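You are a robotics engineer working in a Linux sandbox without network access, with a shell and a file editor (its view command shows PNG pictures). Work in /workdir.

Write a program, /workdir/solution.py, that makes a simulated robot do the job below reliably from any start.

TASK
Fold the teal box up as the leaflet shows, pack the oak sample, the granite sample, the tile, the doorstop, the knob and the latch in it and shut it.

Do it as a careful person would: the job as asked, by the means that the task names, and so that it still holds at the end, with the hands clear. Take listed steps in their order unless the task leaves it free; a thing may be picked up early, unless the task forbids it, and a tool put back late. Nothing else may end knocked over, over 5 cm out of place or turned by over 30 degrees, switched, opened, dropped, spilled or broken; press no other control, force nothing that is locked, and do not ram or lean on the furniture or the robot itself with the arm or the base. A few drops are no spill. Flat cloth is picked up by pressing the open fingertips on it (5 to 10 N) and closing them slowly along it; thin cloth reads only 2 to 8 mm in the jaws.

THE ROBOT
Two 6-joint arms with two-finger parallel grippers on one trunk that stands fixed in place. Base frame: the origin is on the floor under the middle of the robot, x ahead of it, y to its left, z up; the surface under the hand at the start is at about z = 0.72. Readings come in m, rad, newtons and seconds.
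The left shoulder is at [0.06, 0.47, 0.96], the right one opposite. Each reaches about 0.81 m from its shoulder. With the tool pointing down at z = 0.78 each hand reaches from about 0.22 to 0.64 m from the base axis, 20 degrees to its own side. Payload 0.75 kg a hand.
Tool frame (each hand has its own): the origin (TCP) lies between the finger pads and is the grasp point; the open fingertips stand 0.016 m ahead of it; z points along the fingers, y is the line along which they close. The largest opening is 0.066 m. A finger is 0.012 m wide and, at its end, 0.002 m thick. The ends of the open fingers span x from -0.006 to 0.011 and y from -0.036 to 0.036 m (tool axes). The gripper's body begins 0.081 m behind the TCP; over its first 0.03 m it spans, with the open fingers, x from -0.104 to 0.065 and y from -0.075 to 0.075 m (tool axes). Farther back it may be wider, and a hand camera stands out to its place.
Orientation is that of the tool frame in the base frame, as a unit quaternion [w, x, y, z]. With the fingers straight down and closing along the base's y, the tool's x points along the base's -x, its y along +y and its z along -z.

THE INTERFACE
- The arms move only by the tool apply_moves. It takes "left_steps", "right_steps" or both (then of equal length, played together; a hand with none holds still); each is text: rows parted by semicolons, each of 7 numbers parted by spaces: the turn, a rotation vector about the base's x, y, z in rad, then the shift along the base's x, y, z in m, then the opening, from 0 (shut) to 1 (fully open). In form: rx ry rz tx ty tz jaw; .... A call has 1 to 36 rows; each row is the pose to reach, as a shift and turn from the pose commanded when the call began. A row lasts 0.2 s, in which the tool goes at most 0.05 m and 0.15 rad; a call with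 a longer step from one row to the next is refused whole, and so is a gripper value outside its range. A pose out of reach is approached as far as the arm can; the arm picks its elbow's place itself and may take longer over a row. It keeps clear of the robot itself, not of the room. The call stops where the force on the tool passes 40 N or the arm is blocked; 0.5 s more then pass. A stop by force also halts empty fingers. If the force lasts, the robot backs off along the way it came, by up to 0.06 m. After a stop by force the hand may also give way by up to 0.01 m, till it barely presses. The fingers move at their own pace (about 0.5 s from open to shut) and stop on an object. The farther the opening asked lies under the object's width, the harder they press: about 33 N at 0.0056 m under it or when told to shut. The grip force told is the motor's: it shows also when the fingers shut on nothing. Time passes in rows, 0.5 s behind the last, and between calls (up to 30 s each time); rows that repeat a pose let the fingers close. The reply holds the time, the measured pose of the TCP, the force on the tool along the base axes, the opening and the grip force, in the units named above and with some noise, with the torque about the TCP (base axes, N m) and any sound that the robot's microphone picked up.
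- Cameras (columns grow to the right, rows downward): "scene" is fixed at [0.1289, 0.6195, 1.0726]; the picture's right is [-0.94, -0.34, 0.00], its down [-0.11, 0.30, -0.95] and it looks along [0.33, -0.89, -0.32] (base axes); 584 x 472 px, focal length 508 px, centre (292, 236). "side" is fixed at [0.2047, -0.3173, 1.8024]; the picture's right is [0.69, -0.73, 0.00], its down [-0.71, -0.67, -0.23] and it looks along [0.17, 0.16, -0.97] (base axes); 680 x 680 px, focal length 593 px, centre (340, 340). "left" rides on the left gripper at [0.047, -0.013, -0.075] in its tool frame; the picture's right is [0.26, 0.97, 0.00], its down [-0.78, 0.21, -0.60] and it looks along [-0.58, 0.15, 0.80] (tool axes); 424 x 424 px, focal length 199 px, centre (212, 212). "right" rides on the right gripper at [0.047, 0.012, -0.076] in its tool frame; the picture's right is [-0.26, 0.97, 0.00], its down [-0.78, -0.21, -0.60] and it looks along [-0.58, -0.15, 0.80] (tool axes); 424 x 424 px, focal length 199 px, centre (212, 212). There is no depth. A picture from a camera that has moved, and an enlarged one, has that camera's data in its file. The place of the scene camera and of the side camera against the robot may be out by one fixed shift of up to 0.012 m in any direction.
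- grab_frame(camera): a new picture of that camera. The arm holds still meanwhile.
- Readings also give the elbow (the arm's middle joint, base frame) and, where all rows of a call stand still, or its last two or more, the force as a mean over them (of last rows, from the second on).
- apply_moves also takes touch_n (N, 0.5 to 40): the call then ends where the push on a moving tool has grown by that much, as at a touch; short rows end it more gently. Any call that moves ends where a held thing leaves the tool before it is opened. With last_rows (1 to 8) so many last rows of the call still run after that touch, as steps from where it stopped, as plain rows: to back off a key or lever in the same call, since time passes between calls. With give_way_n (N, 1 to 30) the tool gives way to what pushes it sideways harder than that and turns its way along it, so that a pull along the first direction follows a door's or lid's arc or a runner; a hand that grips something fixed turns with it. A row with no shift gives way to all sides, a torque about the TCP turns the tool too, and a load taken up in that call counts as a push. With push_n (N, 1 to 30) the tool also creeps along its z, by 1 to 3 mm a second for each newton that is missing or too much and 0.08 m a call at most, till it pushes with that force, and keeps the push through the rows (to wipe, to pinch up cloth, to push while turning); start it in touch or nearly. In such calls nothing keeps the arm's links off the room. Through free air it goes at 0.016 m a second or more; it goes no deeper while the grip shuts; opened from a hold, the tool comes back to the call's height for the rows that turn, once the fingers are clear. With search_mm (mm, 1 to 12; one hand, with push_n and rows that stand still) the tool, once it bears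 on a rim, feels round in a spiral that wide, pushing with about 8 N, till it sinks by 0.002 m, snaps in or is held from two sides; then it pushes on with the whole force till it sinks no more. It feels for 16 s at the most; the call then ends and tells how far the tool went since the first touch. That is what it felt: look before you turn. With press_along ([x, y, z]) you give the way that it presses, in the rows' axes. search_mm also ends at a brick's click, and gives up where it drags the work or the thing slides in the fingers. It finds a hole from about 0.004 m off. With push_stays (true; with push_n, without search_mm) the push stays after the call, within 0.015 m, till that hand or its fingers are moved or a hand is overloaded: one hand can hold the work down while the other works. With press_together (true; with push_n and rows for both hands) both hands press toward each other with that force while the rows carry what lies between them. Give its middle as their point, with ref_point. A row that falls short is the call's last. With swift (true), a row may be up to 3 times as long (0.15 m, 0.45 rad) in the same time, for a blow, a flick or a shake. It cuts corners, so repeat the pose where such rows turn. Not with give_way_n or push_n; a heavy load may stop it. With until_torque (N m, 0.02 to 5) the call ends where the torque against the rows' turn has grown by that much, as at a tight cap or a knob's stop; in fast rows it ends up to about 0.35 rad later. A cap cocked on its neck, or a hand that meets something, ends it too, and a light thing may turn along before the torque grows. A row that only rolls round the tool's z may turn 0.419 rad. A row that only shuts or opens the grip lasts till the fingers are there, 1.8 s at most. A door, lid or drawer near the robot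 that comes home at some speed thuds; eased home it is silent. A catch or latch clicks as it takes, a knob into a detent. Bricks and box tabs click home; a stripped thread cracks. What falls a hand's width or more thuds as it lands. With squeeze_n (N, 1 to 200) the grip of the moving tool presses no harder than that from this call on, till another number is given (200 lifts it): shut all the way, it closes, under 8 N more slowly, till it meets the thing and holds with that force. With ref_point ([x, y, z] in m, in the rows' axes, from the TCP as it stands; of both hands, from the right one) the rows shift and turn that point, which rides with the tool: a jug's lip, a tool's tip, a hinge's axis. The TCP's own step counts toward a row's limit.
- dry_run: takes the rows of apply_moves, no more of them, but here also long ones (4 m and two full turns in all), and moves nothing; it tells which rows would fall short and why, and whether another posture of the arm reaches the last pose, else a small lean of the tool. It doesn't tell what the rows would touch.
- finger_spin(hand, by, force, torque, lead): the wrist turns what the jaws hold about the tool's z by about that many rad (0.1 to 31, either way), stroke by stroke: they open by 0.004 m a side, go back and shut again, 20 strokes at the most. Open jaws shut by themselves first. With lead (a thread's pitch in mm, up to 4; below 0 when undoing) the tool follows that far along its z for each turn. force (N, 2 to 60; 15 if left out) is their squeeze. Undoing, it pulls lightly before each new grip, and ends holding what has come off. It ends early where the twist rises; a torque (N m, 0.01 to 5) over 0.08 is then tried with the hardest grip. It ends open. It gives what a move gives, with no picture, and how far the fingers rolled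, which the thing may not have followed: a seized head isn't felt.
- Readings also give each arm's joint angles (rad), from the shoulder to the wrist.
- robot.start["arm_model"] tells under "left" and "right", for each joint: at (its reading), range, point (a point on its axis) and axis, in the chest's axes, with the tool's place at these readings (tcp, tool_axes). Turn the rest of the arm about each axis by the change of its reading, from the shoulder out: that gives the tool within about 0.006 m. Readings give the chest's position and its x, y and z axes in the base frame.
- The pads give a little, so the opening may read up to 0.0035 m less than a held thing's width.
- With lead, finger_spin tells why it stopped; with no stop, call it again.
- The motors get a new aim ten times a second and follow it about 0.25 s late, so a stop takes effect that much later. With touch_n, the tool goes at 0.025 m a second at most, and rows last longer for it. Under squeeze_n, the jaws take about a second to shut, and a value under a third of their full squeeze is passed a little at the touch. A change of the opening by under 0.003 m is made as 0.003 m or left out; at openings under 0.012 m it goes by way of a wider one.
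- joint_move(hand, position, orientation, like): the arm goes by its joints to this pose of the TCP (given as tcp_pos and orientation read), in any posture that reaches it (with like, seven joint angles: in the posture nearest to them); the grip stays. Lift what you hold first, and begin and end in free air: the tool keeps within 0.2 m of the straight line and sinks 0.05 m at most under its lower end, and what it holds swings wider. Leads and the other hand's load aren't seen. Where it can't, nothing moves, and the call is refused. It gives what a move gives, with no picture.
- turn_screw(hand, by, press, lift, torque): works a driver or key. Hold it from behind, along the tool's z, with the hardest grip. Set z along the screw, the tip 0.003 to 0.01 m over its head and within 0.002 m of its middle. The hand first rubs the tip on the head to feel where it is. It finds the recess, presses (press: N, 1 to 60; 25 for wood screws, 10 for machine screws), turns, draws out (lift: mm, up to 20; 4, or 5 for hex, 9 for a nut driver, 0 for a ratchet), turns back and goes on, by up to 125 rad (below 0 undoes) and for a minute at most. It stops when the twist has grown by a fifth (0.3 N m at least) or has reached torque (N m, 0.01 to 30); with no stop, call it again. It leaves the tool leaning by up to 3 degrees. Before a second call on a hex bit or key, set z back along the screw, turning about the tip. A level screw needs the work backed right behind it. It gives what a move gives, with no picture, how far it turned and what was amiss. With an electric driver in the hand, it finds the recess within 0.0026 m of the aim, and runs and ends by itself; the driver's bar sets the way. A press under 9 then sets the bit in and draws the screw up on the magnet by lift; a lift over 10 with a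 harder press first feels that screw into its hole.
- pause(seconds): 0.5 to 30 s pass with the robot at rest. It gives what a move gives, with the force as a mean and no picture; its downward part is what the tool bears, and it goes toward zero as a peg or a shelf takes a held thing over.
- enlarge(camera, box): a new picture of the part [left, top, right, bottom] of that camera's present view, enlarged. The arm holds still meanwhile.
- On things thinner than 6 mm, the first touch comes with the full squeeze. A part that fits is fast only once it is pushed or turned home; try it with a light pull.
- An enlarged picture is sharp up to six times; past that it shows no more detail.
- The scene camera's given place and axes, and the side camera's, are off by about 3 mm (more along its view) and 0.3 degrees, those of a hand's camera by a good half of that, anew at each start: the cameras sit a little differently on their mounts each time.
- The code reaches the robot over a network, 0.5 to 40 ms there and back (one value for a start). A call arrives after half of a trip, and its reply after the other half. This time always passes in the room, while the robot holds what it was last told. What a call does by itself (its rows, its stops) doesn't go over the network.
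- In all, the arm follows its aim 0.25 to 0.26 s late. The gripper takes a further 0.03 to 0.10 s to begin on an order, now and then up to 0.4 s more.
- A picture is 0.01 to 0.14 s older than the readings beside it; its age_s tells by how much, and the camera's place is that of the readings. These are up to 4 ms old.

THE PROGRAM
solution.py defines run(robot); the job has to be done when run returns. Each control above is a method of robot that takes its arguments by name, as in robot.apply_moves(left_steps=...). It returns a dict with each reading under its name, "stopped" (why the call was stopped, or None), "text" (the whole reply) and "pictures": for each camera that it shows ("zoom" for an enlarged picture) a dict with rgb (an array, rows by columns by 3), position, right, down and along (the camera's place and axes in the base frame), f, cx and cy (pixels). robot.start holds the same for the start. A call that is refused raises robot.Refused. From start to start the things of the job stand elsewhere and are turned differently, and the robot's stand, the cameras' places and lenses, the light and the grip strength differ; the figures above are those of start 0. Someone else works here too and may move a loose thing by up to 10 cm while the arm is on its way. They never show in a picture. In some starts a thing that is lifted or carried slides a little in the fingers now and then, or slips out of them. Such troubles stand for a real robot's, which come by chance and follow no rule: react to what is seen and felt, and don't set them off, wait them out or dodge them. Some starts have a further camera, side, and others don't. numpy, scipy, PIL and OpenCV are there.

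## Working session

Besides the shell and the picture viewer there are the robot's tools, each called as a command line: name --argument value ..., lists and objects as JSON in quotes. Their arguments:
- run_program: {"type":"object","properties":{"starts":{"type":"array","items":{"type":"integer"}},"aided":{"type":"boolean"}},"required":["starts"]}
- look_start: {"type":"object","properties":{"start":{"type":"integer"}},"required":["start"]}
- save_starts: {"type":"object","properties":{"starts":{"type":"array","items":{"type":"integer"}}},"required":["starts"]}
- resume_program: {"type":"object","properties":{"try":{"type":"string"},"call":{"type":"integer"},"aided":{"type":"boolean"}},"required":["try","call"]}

Start 0 reads:
t: 0.0
left_tcp_pos: [0.3287, 0.1284, 1.037]
left_orientation: [-0.005, 0.002, 1.0, 0.007]
left_force: [0.1, -0.3, 0.2]
left_ft_torque: [0.01, 0.0, 0.03]
left_width: 0.0659
left_grip_force: 0.0
left_joint angles: [0.904, 0.274, 0.0, 1.285, 0.0, 1.602, 0.901]
left_elbow: [0.1448, 0.3612, 1.2328]
right_tcp_pos: [0.3585, -0.214, 1.0244]
right_orientation: [-0.005, -0.003, 1.0, -0.005]
right_force: [-0.7, 0.0, 0.2]
right_ft_torque: [0.01, -0.01, -0.04]
right_width: 0.0659
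right_grip_force: 0.0
right_joint angles: [0.709, 0.127, 0.0, 1.529, 0.0, 1.501, 0.705]
right_elbow: [0.1339, -0.407, 1.25]
chest position: [-0.0, -0.0, 0.9599]
chest axes: [[1.0, 0.0004, 0.0], [-0.0004, 1.0, 0.0], [0.0, 0.0, 1.0]]
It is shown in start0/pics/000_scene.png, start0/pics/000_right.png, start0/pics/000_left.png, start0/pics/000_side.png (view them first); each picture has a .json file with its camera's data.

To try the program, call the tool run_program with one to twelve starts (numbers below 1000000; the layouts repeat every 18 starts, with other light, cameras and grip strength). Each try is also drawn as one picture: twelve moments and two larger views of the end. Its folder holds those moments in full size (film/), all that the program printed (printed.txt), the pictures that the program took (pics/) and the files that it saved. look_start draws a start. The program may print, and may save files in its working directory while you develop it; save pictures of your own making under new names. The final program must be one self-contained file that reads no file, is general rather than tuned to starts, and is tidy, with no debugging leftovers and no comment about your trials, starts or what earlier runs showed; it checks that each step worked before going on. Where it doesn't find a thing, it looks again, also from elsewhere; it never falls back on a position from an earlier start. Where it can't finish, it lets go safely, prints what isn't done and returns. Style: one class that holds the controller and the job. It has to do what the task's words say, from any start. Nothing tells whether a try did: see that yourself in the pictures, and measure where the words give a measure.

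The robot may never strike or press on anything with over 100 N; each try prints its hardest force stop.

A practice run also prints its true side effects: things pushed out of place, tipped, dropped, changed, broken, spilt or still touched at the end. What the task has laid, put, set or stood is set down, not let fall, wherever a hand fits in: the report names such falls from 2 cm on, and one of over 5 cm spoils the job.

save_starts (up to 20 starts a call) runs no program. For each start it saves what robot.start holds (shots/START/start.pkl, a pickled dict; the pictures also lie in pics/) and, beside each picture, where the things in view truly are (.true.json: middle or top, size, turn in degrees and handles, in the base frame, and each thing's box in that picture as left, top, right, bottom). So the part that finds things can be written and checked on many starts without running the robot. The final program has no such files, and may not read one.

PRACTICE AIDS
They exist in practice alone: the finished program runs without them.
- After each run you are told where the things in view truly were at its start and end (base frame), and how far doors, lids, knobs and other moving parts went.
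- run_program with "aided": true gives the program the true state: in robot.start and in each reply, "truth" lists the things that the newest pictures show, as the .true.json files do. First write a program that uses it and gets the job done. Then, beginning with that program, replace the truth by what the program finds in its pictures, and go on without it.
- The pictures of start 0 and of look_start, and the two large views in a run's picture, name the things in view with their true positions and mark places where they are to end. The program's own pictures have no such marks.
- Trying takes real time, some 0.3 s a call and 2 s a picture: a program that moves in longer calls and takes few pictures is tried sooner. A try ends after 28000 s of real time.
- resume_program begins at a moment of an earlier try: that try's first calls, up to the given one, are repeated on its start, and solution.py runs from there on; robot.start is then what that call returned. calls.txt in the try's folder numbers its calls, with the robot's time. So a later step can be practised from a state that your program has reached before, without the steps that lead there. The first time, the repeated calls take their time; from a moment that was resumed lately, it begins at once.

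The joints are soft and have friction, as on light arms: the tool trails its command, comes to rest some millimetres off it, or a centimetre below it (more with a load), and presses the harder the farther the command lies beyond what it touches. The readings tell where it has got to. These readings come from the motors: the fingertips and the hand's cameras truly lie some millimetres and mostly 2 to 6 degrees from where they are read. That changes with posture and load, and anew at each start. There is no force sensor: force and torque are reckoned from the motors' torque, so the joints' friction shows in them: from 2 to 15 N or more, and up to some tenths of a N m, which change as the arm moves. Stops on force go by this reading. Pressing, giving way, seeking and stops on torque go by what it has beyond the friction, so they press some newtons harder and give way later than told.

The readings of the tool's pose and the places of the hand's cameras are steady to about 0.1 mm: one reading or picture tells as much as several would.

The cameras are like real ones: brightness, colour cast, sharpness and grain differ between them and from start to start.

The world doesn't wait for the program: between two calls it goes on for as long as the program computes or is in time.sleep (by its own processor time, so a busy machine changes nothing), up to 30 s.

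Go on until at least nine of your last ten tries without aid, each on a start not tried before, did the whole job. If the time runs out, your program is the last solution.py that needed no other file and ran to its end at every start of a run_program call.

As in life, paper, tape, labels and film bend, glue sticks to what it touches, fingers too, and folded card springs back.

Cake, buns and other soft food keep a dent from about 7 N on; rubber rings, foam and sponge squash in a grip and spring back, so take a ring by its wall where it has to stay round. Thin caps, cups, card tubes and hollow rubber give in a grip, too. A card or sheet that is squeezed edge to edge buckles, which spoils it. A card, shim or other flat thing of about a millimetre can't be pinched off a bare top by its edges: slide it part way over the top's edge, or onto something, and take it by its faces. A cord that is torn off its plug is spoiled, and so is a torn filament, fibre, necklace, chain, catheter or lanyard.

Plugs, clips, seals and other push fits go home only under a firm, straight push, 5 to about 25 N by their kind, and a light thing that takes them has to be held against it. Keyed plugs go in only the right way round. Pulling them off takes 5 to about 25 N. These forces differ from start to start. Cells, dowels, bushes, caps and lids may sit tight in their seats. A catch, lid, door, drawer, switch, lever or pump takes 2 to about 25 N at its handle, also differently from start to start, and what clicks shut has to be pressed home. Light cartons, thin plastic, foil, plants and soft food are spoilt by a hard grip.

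```bash
cd /workdir; ls -laR . | head -50; cat start0/pics/*.json; nproc; free -g; python3 -V
```

```text
.:
total 16
drwxr-xr-x  4 agent agent 4096 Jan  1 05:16 .
drwxr-xr-x 22 root  root  4096 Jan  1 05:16 ..
drwxr-xr-x  2 agent agent 4096 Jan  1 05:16 pics
drwxr-xr-x  3 agent agent 4096 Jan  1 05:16 start0

./pics:
total 8
drwxr-xr-x 2 agent agent 4096 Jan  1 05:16 .
drwxr-xr-x 4 agent agent 4096 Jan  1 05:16 ..

./start0:
total 12
drwxr-xr-x 3 agent agent 4096 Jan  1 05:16 .
drwxr-xr-x 4 agent agent 4096 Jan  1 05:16 ..
drwxr-xr-x 2 agent agent 4096 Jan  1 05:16 pics

./start0/pics:
total 1724
drwxr-xr-x 2 agent agent   4096 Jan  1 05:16 .
drwxr-xr-x 3 agent agent   4096 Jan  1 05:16 ..
-rw-r--r-- 1 agent agent    196 Jan  1  1970 000_left.json
-rw-r--r-- 1 agent agent 253697 Jan  1  1970 000_left.png
-rw-r--r-- 1 agent agent    200 Jan  1  1970 000_right.json
-rw-r--r-- 1 agent agent 292717 Jan  1  1970 000_right.png
-rw-r--r-- 1 agent agent    194 Jan  1  1970 000_scene.json
-rw-r--r-- 1 agent agent 468955 Jan  1  1970 000_scene.png
-rw-r--r-- 1 agent agent    199 Jan  1  1970 000_side.json
-rw-r--r-- 1 agent agent 718743 Jan  1  1970 000_side.png
{"position": [0.2821, 0.1153, 1.1119], "right": [-0.2529, 0.9673, 0.0159], "down": [0.783, 0.195, 0.5907], "along": [0.5683, 0.1618, -0.8068], "f": 198.9, "cx": 212.0, "cy": 212.0, "age_s": 0.091}{"position": [0.3113, -0.201, 1.1001], "right": [0.2516, 0.9677, -0.0123], "down": [0.7834, -0.1962, 0.5899], "along": [0.5683, -0.1581, -0.8074], "f": 198.9, "cx": 212.0, "cy": 212.0, "age_s": 0.107}{"position": [0.1289, 0.6195, 1.0726], "right": [-0.9391, -0.3436, 0.0], "down": [-0.1086, 0.2967, -0.9488], "along": [0.326, -0.891, -0.316], "f": 508.1, "cx": 292.0, "cy": 236.0, "age_s": 0.1}{"position": [0.2047, -0.3173, 1.8024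], "right": [0.6881, -0.7256, 0.0], "down": [-0.7061, -0.6696, -0.2304], "along": [0.1672, 0.1586, -0.9731], "f": 592.8, "cx": 340.0, "cy": 340.0, "age_s": 0.103}2
               total        used        free      shared  buff/cache   available
Mem:               3           0           3           0           0           3
Swap:              0           0           0
Python 3.13.15
```

View /workdir/start0/pics/000_scene.png

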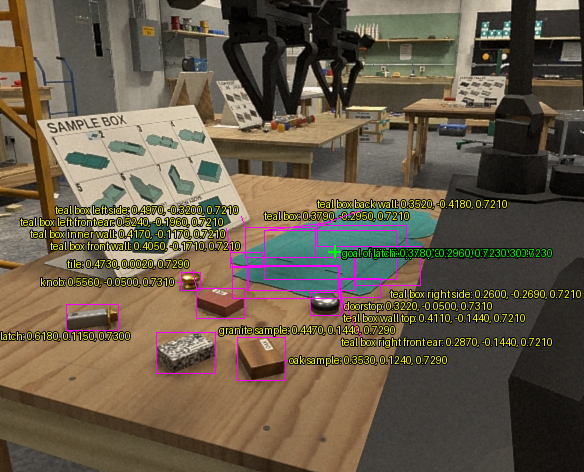

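View /workdir/start0/pics/000_side.png

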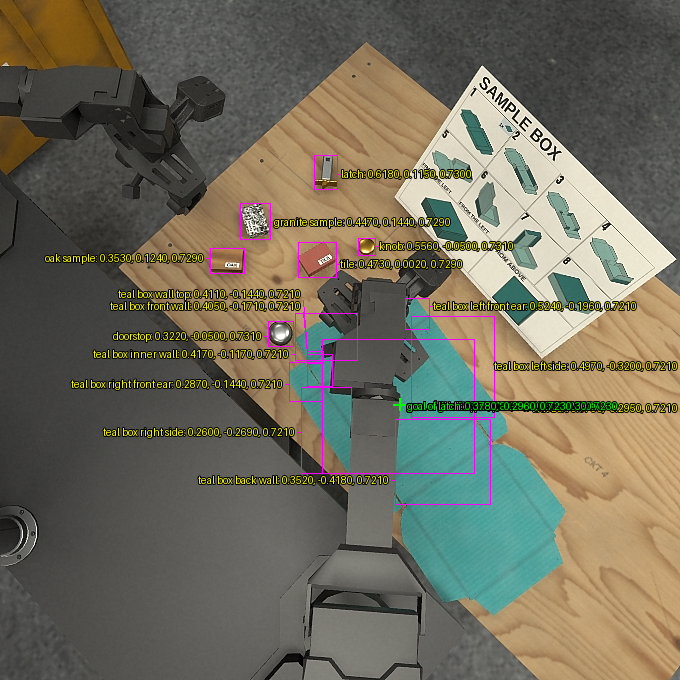

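View /workdir/start0/pics/000_left.png

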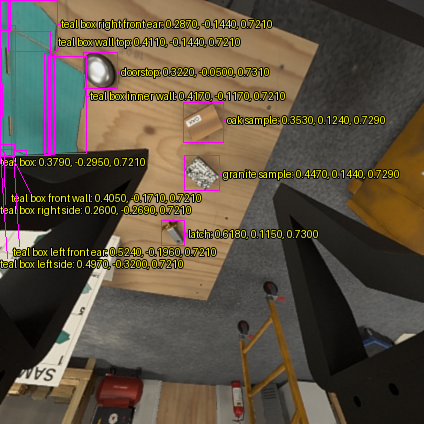

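View /workdir/start0/pics/000_right.png

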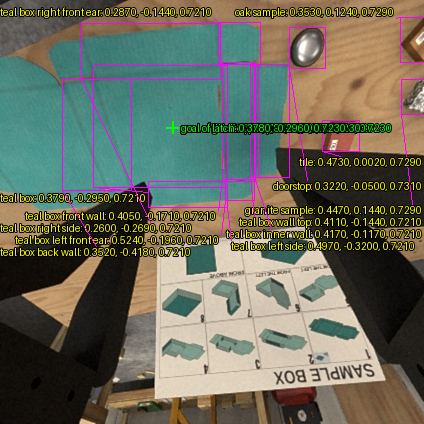

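save_starts --starts '[0,1,2,3,4,5,6,7,8,9,10,11,12,13,14,15,16,17]'

```text
shots/0: start.pkl, pics/000_scene.true.json, pics/000_right.true.json, pics/000_left.true.json, pics/000_side.true.json
shots/1: start.pkl, pics/000_scene.true.json, pics/000_right.true.json, pics/000_left.true.json, pics/000_side.true.json
shots/2: start.pkl, pics/000_scene.true.json, pics/000_right.true.json, pics/000_left.true.json, pics/000_side.true.json
shots/3: start.pkl, pics/000_scene.true.json, pics/000_right.true.json, pics/000_left.true.json, pics/000_side.true.json
shots/4: start.pkl, pics/000_scene.true.json, pics/000_right.true.json, pics/000_left.true.json, pics/000_side.true.json
shots/5: start.pkl, pics/000_scene.true.json, pics/000_right.true.json, pics/000_left.true.json, pics/000_side.true.json
shots/6: start.pkl, pics/000_scene.true.json, pics/000_right.true.json, pics/000_left.true.json, pics/000_side.true.json
shots/7: start.pkl, pics/000_scene.true.json, pics/000_right.true.json, pics/000_left.true.json, pics/000_side.true.json
shots/8: start.pkl, pics/000_scene.true.json, pics/000_right.true.json, pics/000_left.true.json, pics/000_side.true.json
shots/9: start.pkl, pics/000_scene.true.json, pics/000_right.true.json, pics/000_left.true.json, pics/000_side.true.json
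shots/10: start.pkl, pics/000_scene.true.json, pics/000_right.true.json, pics/000_left.true.json, pics/000_side.true.json
shots/11: start.pkl, pics/000_scene.true.json, pics/000_right.true.json, pics/000_left.true.json, pics/000_side.true.json
shots/12: start.pkl, pics/000_scene.true.json, pics/000_right.true.json, pics/000_left.true.json, pics/000_side.true.json
shots/13: start.pkl, pics/000_scene.true.json, pics/000_right.true.json, pics/000_left.true.json, pics/000_side.true.json
shots/14: start.pkl, pics/000_scene.true.json, pics/000_right.true.json, pics/000_left.true.json, pics/000_side.true.json
shots/15: start.pkl, pics/000_scene.true.json, pics/000_right.true.json, pics/000_left.true.json, pics/000_side.true.json
shots/16: start.pkl, pics/000_scene.true.json, pics/000_right.true.json, pics/000_left.true.json, pics/000_side.true.json
shots/17: start.pkl, pics/000_scene.true.json, pics/000_right.true.json, pics/000_left.true.json, pics/000_side.true.json
```

```bash
cd /workdir; cat > solution.py <<'EOF'
import numpy as np, pickle
from PIL import Image
def run(robot):
    print({k:v for k,v in robot.start.items() if k!='pictures'})
    print(dir(robot))
    r=robot.enlarge(camera='scene', box=[30,95,250,260])
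    print(r['text'])
    if 'side' in robot.start['pictures']:
        r=robot.enlarge(camera='side', box=[390,60,680,350])
        r=robot.enlarge(camera='side', box=[460,90,580,210])
        r=robot.enlarge(camera='side', box=[540,180,660,300])
        r=robot.enlarge(camera='side', box=[400,140,520,260])
        r=robot.enlarge(camera='side', box=[480,220,600,340])
        r=robot.enlarge(camera='side', box=[270,280,600,620])
    r=robot.enlarge(camera='right', box=[150,230,400,410])
    r=robot.enlarge(camera='right', box=[0,0,300,220])
EOF
```

```text
(no output)
```

run_program --starts '[0]' --aided true

```text
start 0: the program ran to its end; ended at 0 s after 9 calls; force stops 0; side effects: none; picture: runs/002_start0/film.png
truly, at the start (base frame, m): teal box middle [0.379, -0.295, 0.721], turned 168.0 degrees; oak sample middle [0.353, 0.124, 0.729], turned -48.0 degrees; teal box inside top [0.378, -0.296, 0.723], turned 168.0 degrees; granite sample middle [0.447, 0.144, 0.729], turned -120.0 degrees; tile middle [0.473, 0.002, 0.729], turned -15.0 degrees; doorstop middle [0.322, -0.05, 0.731], turned 122.0 degrees; knob middle [0.556, -0.05, 0.731], turned 93.0 degrees; latch middle [0.618, 0.115, 0.73], turned -141.0 degrees; teal box front wall middle [0.405, -0.171, 0.721], turned to -0.0 degrees (shut 90.0, open 0.0); teal box wall top middle [0.411, -0.144, 0.721], turned to -0.0 degrees (shut 90.0, open 0.0); teal box right front ear middle [0.287, -0.144, 0.721], turned to -0.0 degrees (shut 90.0, open 0.0); teal box right side middle [0.26, -0.269, 0.721], turned to 0.0 degrees (shut 90.0, open 0.0); teal box inner wall middle [0.417, -0.117, 0.721], turned to 0.0 degrees (shut 90.0, open 0.0); teal box left front ear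 middle [0.524, -0.196, 0.721], turned to -0.0 degrees (shut 90.0, open 0.0); teal box left side middle [0.497, -0.32, 0.721], turned to 0.0 degrees (shut 90.0, open 0.0); teal box back wall middle [0.352, -0.418, 0.721], turned to -0.0 degrees (shut 90.0, open 0.0)
truly, at the end (base frame, m): teal box middle [0.379, -0.295, 0.721], turned 168.0 degrees; oak sample middle [0.353, 0.124, 0.729], turned -48.0 degrees; teal box inside top [0.378, -0.296, 0.723], turned 168.0 degrees; granite sample middle [0.447, 0.144, 0.729], turned -120.0 degrees; tile middle [0.473, 0.002, 0.729], turned -15.0 degrees; doorstop middle [0.322, -0.05, 0.731], turned 122.0 degrees; knob middle [0.556, -0.05, 0.731], turned 93.0 degrees; latch middle [0.618, 0.115, 0.73], turned -141.0 degrees; teal box front wall middle [0.405, -0.171, 0.721], turned to -0.0 degrees (shut 90.0, open 0.0); teal box wall top middle [0.411, -0.144, 0.721], turned to -0.0 degrees (shut 90.0, open 0.0); teal box right front ear middle [0.287, -0.144, 0.721], turned to -0.0 degrees (shut 90.0, open 0.0); teal box right side middle [0.26, -0.269, 0.721], turned to 0.0 degrees (shut 90.0, open 0.0); teal box inner wall middle [0.417, -0.117, 0.721], turned to 0.0 degrees (shut 90.0, open 0.0); teal box left front ear middle [0.524, -0.196, 0.721], turned to -0.0 degrees (shut 90.0, open 0.0); teal box left side middle [0.497, -0.32, 0.721], turned to 0.0 degrees (shut 90.0, open 0.0); teal box back wall middle [0.352, -0.418, 0.721], turned to -0.0 degrees (shut 90.0, open 0.0)
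truly, parts that move: teal box front wall turns from 90 (shut) to 0 (open) degrees: -0 at the start, -0 to -0 on the way, -0 at the end; teal box wall top turns from 90 (shut) to 0 (open) degrees: -0 at the start, -0 to -0 on the way, -0 at the end; teal box right front ear turns from 90 (shut) to 0 (open) degrees: -0 at the start, -0 to -0 on the way, -0 at the end; teal box right side turns from 90 (shut) to 0 (open) degrees: 0 at the start, 0 to 0 on the way, 0 at the end; teal box inner wall turns from 90 (shut) to 0 (open) degrees: 0 at the start, 0 to 0 on the way, 0 at the end; teal box left front ear turns from 90 (shut) to 0 (open) degrees: -0 at the start, -0 to -0 on the way, -0 at the end; teal box left side turns from 90 (shut) to 0 (open) degrees: 0 at the start, 0 to 0 on the way, 0 at the end; teal box back wall turns from 90 (shut) to 0 (open) degrees: -0 at the start, -0 to -0 on the way, -0 at the end
.224, 0.721], 'now': -0.0, 'shut_open': [90.0, 0.0]}, {'name': 'teal box left side', 'centre': [0.497, -0.32, 0.721], 'moves': 'turns', 'axis': [-0.21, -0.98, 0.0], 'pivot': [0.473, -0.315, 0.721], 'now': 0.0, 'shut_open': [90.0, 0.0]}, {'name': 'teal box back wall', 'centre': [0.352, -0.418, 0.721], 'moves': 'turns', 'axis': [-0.98, 0.21, 0.0], 'pivot': [0.357, -0.394, 0.721], 'now': -0.0, 'shut_open': [90.0, 0.0]}], 'arm_model': {'left': {'at': [0.90478, 0.27349, 0.0, 1.28439, 0.0007, 1.60151, 0.90059], 'range': [[-3.05433, 3.05433], [-1.81514, 1.22173], [0.0, 0.0], [0.03491, 3.10669], [-3.05433, 3.05433], [-1.8326, 2.19911], [-3.05433, 3.05433]], 'point': [[0.06, 0.47, -0.048], [0.06, 0.47, 0.0], [0.06, 0.47, 0.0], [0.1455, 0.3612, 0.2728], [0.269, 0.204, 0.2754], [0.3308, 0.1254, 0.2767], [0.3296, 0.1268, 0.1719]], 'axis': [[0.0, 0.0, -1.0], [0.7863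, 0.6179, 0.0], [0.0, 0.0, 0.0], [0.7863, 0.6179, 0.0], [-0.6178, 0.7862, -0.0129], [0.7863, 0.6179, -0.0006], [0.0115, -0.0135, 0.9998]], 'slides': [False, False, False, False, False, False, False], 'tcp': [0.3286, 0.1281, 0.0769], 'tool_axes': [[-0.9999, 0.0033, 0.0107], [0.0035, 0.9999, 0.0135], [-0.0107, 0.0135, -0.9999]]}, 'right': {'at': [0.70913, 0.12723, 0.0, 1.52961, -0.00017, 1.50029, 0.70424], 'range': [[-3.05433, 3.05433], [-1.81514, 1.22173], [0.0, 0.0], [0.03491, 3.10669], [-3.05433, 3.05433], [-1.8326, 2.19911], [-3.05433, 3.05433]], 'point': [[0.06, -0.47, -0.0481], [0.06, -0.47, 0.0], [0.06, -0.47, 0.0], [0.1337, -0.4068, 0.29], [0.2849, -0.277, 0.2728], [0.3606, -0.2121, 0.2643], [0.3593, -0.2132, 0.1595]], 'axis': [[0.0, 0.0, 1.0], [-0.6511, 0.759, 0.0], [0.0, 0.0, 0.0], [-0.6511, 0.759, 0.0], [0.7562, 0.6487, -0.0859], [-0.6511, 0.759, -0.0001], [-0.0117, -0.0102, -0.9999]], 'slides': [False, False, False, False, False, False, False], 'tcp': [0.3583, -0.2142, 0.0645], 'tool_axes': [[-0.9999, -0.004, 0.0109], [-0.0041, 0.9999, -0.0102], [-0.0109, -0.0102, -0.9999]]}}}
['Refused', '__class__', '__copy__', '__deepcopy__', '__delattr__', '__dict__', '__dir__', '__doc__', '__eq__', '__firstlineno__', '__format__', '__ge__', '__getattr__', '__getattribute__', '__getstate__', '__gt__', '__hash__', '__init__', '__init_subclass__', '__le__', '__lt__', '__module__', '__ne__', '__new__', '__reduce__', '__reduce_ex__', '__repr__', '__setattr__', '__sizeof__', '__static_attributes__', '__str__', '__subclasshook__', '__weakref__', '_answer', '_n', 'start']
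2.65 times; it has an f, cx and cy of its own
```

```bash
cd /workdir; ls -R runs/002_start0; cat runs/002_start0/printed.txt; cat runs/002_start0/calls.txt; cat shots/0/pics/000_side.true.json
```

```text
runs/002_start0:
calls.txt
film
film.png
pics
printed.txt
solution.py

runs/002_start0/film:
00_0s.png
01_0s.png
02_0s.png
03_0s.png
04_0s.png
05_0s.png
06_0s.png
07_0s.png
08_0s.png
09_0s.png
10_0s.png
11_0s.png

runs/002_start0/pics:
000_left.json
000_left.png
000_right.json
000_right.png
000_scene.json
000_scene.png
000_side.json
000_side.png
001_zoom.json
001_zoom.png
002_zoom.json
002_zoom.png
003_zoom.json
003_zoom.png
004_zoom.json
004_zoom.png
005_zoom.json
005_zoom.png
006_zoom.json
006_zoom.png
007_zoom.json
007_zoom.png
008_zoom.json
008_zoom.png
009_zoom.json
009_zoom.png
{'stopped': None, 'text': 't: 0.0\nleft_tcp_pos: [0.3287, 0.1284, 1.037]\nleft_orientation: [-0.005, 0.002, 1.0, 0.007]\nleft_force: [0.1, -0.3, 0.2]\nleft_ft_torque: [0.01, 0.0, 0.03]\nleft_width: 0.0659\nleft_grip_force: 0.0\nleft_joint angles: [0.904, 0.274, 0.0, 1.285, 0.0, 1.602, 0.901]\nleft_elbow: [0.1448, 0.3612, 1.2328]\nright_tcp_pos: [0.3585, -0.214, 1.0244]\nright_orientation: [-0.005, -0.003, 1.0, -0.005]\nright_force: [-0.7, 0.0, 0.2]\nright_ft_torque: [0.01, -0.01, -0.04]\nright_width: 0.0659\nright_grip_force: 0.0\nright_joint angles: [0.709, 0.127, 0.0, 1.529, 0.0, 1.501, 0.705]\nright_elbow: [0.1339, -0.407, 1.25]\nchest position: [-0.0, -0.0, 0.9599]\nchest axes: [[1.0, 0.0004, 0.0], [-0.0004, 1.0, 0.0], [0.0, 0.0, 1.0]]', 't': 0.0, 'left_tcp_pos': [0.3287, 0.1284, 1.037], 'left_orientation': [-0.005, 0.002, 1.0, 0.007], 'left_force': [0.1, -0.3, 0.2], 'left_ft_torque': [0.01, 0.0, 0.03], 'left_width': 0.0659, 'left_grip_force': 0.0, 'left_joint angles': [0.904, 0.274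, 0.0, 1.285, 0.0, 1.602, 0.901], 'left_elbow': [0.1448, 0.3612, 1.2328], 'right_tcp_pos': [0.3585, -0.214, 1.0244], 'right_orientation': [-0.005, -0.003, 1.0, -0.005], 'right_force': [-0.7, 0.0, 0.2], 'right_ft_torque': [0.01, -0.01, -0.04], 'right_width': 0.0659, 'right_grip_force': 0.0, 'right_joint angles': [0.709, 0.127, 0.0, 1.529, 0.0, 1.501, 0.705], 'right_elbow': [0.1339, -0.407, 1.25], 'chest position': [-0.0, -0.0, 0.9599], 'chest axes': [[1.0, 0.0004, 0.0], [-0.0004, 1.0, 0.0], [0.0, 0.0, 1.0]], 'truth': [{'name': 'teal box', 'centre': [0.379, -0.295, 0.721], 'size': [0.193, 0.203, 0.003], 'yaw': 168.0, 'tilt': 0, 'foot_top_z': [0.72, 0.723]}, {'name': 'oak sample', 'centre': [0.353, 0.124, 0.729], 'size': [0.06, 0.042, 0.018], 'yaw': -48.0, 'tilt': 0, 'foot_top_z': [0.72, 0.738]}, {'name': 'teal box inside', 'top': [0.378, -0.296, 0.723], 'size': [0.166, 0.166], 'yaw': 168.0}, {'name': 'granite sample', 'centre': [0.447, 0.144, 0.729], 'size': [0.06, 0.042, 0.018], 'yaw': -120.0, 'tilt': 0, 'foot_top_z': [0.72, 0.738]}, {'name': 'tile', 'centre': [0.473, 0.002, 0.729], 'size': [0.06, 0.042, 0.018], 'yaw': -15.0, 'tilt': 0, 'foot_top_z': [0.72, 0.738]}, {'name': 'doorstop', 'centre': [0.322, -0.05, 0.731], 'size': [0.044, 0.044, 0.022], 'yaw': 122.0, 'tilt': 0, 'foot_top_z': [0.72, 0.742]}, {'name': 'knob', 'centre': [0.556, -0.05, 0.731], 'size': [0.032, 0.032, 0.022], 'yaw': 93.0, 'tilt': 0, 'foot_top_z': [0.72, 0.742]}, {'name': 'latch', 'centre': [0.618, 0.115, 0.73], 'size': [0.069, 0.044, 0.02], 'yaw': -141.0, 'tilt': 0, 'foot_top_z': [0.72, 0.74]}, {'name': 'teal box front wall', 'centre': [0.405, -0.171, 0.721], 'moves': 'turns', 'axis': [0.98, -0.21, 0.0], 'pivot': [0.4, -0.195, 0.721], 'now': -0.0, 'shut_open': [90.0, 0.0]}, {'name': 'teal box wall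 top', 'centre': [0.411, -0.144, 0.721], 'moves': 'turns', 'axis': [0.98, -0.21, 0.0], 'pivot': [0.411, -0.147, 0.721], 'now': -0.0, 'shut_open': [90.0, 0.0]}, {'name': 'teal box right front ear', 'centre': [0.287, -0.144, 0.721], 'handles': [[0.296, -0.123, 0.721]], 'moves': 'turns', 'axis': [0.98, -0.21, 0.0], 'pivot': [0.281, -0.173, 0.721], 'now': -0.0, 'shut_open': [90.0, 0.0]}, {'name': 'teal box right side', 'centre': [0.26, -0.269, 0.721], 'moves': 'turns', 'axis': [0.21, 0.98, 0.0], 'pivot': [0.284, -0.274, 0.721], 'now': 0.0, 'shut_open': [90.0, 0.0]}, {'name': 'teal box inner wall', 'centre': [0.417, -0.117, 0.721], 'handles': [[0.421, -0.101, 0.721]], 'moves': 'turns', 'axis': [0.98, -0.21, 0.0], 'pivot': [0.412, -0.141, 0.721], 'now': 0.0, 'shut_open': [90.0, 0.0]}, {'name': 'teal box left front ear', 'centre': [0.524, -0.196, 0.721], 'handles': [[0.519, -0.171, 0.721]], 'moves': 'turns', 'axis': [0.98, -0.21, 0.0], 'pivot': [0.518, -0.224, 0.721], 'now': -0.0, 'shut_open': [90.0, 0.0]}, {'name': 'teal box left side', 'centre': [0.497, -0.32, 0.721], 'moves': 'turns', 'axis': [-0.21, -0.98, 0.0], 'pivot': [0.473, -0.315, 0.721], 'now': 0.0, 'shut_open': [90.0, 0.0]}, {'name': 'teal box back wall', 'centre': [0.352, -0.418, 0.721], 'moves': 'turns', 'axis': [-0.98, 0.21, 0.0], 'pivot': [0.357, -0.394, 0.721], 'now': -0.0, 'shut_open': [90.0, 0.0]}], 'arm_model': {'left': {'at': [0.90478, 0.27349, 0.0, 1.28439, 0.0007, 1.60151, 0.90059], 'range': [[-3.05433, 3.05433], [-1.81514, 1.22173], [0.0, 0.0], [0.03491, 3.10669], [-3.05433, 3.05433], [-1.8326, 2.19911], [-3.05433, 3.05433]], 'point': [[0.06, 0.47, -0.048], [0.06, 0.47, 0.0], [0.06, 0.47, 0.0], [0.1455, 0.3612, 0.2728], [0.269, 0.204, 0.2754], [0.3308, 0.1254, 0.2767], [0.3296, 0.1268, 0.1719]], 'axis':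 [[0.0, 0.0, -1.0], [0.7863, 0.6179, 0.0], [0.0, 0.0, 0.0], [0.7863, 0.6179, 0.0], [-0.6178, 0.7862, -0.0129], [0.7863, 0.6179, -0.0006], [0.0115, -0.0135, 0.9998]], 'slides': [False, False, False, False, False, False, False], 'tcp': [0.3286, 0.1281, 0.0769], 'tool_axes': [[-0.9999, 0.0033, 0.0107], [0.0035, 0.9999, 0.0135], [-0.0107, 0.0135, -0.9999]]}, 'right': {'at': [0.70913, 0.12723, 0.0, 1.52961, -0.00017, 1.50029, 0.70424], 'range': [[-3.05433, 3.05433], [-1.81514, 1.22173], [0.0, 0.0], [0.03491, 3.10669], [-3.05433, 3.05433], [-1.8326, 2.19911], [-3.05433, 3.05433]], 'point': [[0.06, -0.47, -0.0481], [0.06, -0.47, 0.0], [0.06, -0.47, 0.0], [0.1337, -0.4068, 0.29], [0.2849, -0.277, 0.2728], [0.3606, -0.2121, 0.2643], [0.3593, -0.2132, 0.1595]], 'axis': [[0.0, 0.0, 1.0], [-0.6511, 0.759, 0.0], [0.0, 0.0, 0.0], [-0.6511, 0.759, 0.0], [0.7562, 0.6487, -0.0859], [-0.6511, 0.759, -0.0001], [-0.0117, -0.0102, -0.9999]], 'slides': [False, False, False, False, False, False, False], 'tcp': [0.3583, -0.2142, 0.0645], 'tool_axes': [[-0.9999, -0.004, 0.0109], [-0.0041, 0.9999, -0.0102], [-0.0109, -0.0102, -0.9999]]}}}
['Refused', '__class__', '__copy__', '__deepcopy__', '__delattr__', '__dict__', '__dir__', '__doc__', '__eq__', '__firstlineno__', '__format__', '__ge__', '__getattr__', '__getattribute__', '__getstate__', '__gt__', '__hash__', '__init__', '__init_subclass__', '__le__', '__lt__', '__module__', '__ne__', '__new__', '__reduce__', '__reduce_ex__', '__repr__', '__setattr__', '__sizeof__', '__static_attributes__', '__str__', '__subclasshook__', '__weakref__', '_answer', '_n', 'start']
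2.65 times; it has an f, cx and cy of its own
1 0.1 s enlarge
2 0.1 s enlarge
3 0.1 s enlarge
4 0.2 s enlarge
5 0.2 s enlarge
6 0.2 s enlarge
7 0.3 s enlarge
8 0.3 s enlarge
9 0.3 s enlarge
{"time_s": 0.0, "things": [{"name": "teal box", "centre": [0.379, -0.295, 0.721], "size": [0.193, 0.203, 0.003], "yaw": 168.0, "tilt": 0, "foot_top_z": [0.72, 0.723], "box": [322, 339, 474, 473]}, {"name": "oak sample", "centre": [0.353, 0.124, 0.729], "size": [0.06, 0.042, 0.018], "yaw": -48.0, "tilt": 0, "foot_top_z": [0.72, 0.738], "box": [210, 248, 244, 273]}, {"name": "teal box inside", "top": [0.378, -0.296, 0.723], "size": [0.166, 0.166], "yaw": 168.0}, {"name": "granite sample", "centre": [0.447, 0.144, 0.729], "size": [0.06, 0.042, 0.018], "yaw": -120.0, "tilt": 0, "foot_top_z": [0.72, 0.738], "box": [240, 203, 270, 239]}, {"name": "tile", "centre": [0.473, 0.002, 0.729], "size": [0.06, 0.042, 0.018], "yaw": -15.0, "tilt": 0, "foot_top_z": [0.72, 0.738], "box": [298, 242, 336, 277]}, {"name": "doorstop", "centre": [0.322, -0.05, 0.731], "size": [0.044, 0.044, 0.022], "yaw": 122.0, "tilt": 0, "foot_top_z": [0.72, 0.742], "box": [268, 321, 293, 346]}, {"name": "knob", "centre": [0.556, -0.05, 0.731], "size": [0.032, 0.032, 0.022], "yaw": 93.0, "tilt": 0, "foot_top_z": [0.72, 0.742], "box": [358, 238, 375, 255]}, {"name": "latch", "centre": [0.618, 0.115, 0.73], "size": [0.069, 0.044, 0.02], "yaw": -141.0, "tilt": 0, "foot_top_z": [0.72, 0.74], "box": [314, 155, 337, 189]}, {"name": "teal box front wall", "centre": [0.405, -0.171, 0.721], "moves": "turns", "axis": [0.98, -0.21, 0.0], "pivot": [0.4, -0.195, 0.721], "now": -0.0, "shut_open": [90.0, 0.0], "box": [307, 354, 332, 386]}, {"name": "teal box wall top", "centre": [0.411, -0.144, 0.721], "moves": "turns", "axis": [0.98, -0.21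, 0.0], "pivot": [0.411, -0.147, 0.721], "now": -0.0, "shut_open": [90.0, 0.0], "box": [307, 351, 323, 363]}, {"name": "teal box right front ear", "centre": [0.287, -0.144, 0.721], "handles": [[0.296, -0.123, 0.721]], "moves": "turns", "axis": [0.98, -0.21, 0.0], "pivot": [0.281, -0.173, 0.721], "now": -0.0, "shut_open": [90.0, 0.0], "box": [289, 362, 322, 401]}, {"name": "teal box right side", "centre": [0.26, -0.269, 0.721], "moves": "turns", "axis": [0.21, 0.98, 0.0], "pivot": [0.284, -0.274, 0.721], "now": 0.0, "shut_open": [90.0, 0.0], "box": [301, 387, 351, 473]}, {"name": "teal box inner wall", "centre": [0.417, -0.117, 0.721], "handles": [[0.421, -0.101, 0.721]], "moves": "turns", "axis": [0.98, -0.21, 0.0], "pivot": [0.412, -0.141, 0.721], "now": 0.0, "shut_open": [90.0, 0.0], "box": [295, 313, 357, 360]}, {"name": "teal box left front ear", "centre": [0.524, -0.196, 0.721], "handles": [[0.519, -0.171, 0.721]], "moves": "turns", "axis": [0.98, -0.21, 0.0], "pivot": [0.518, -0.224, 0.721], "now": -0.0, "shut_open": [90.0, 0.0], "box": [405, 298, 429, 329]}, {"name": "teal box left side", "centre": [0.497, -0.32, 0.721], "moves": "turns", "axis": [-0.21, -0.98, 0.0], "pivot": [0.473, -0.315, 0.721], "now": 0.0, "shut_open": [90.0, 0.0], "box": [411, 316, 494, 417]}, {"name": "teal box back wall", "centre": [0.352, -0.418, 0.721], "moves": "turns", "axis": [-0.98, 0.21, 0.0], "pivot": [0.357, -0.394, 0.721], "now": -0.0, "shut_open": [90.0, 0.0], "box": [395, 419, 490, 504]}]}
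```

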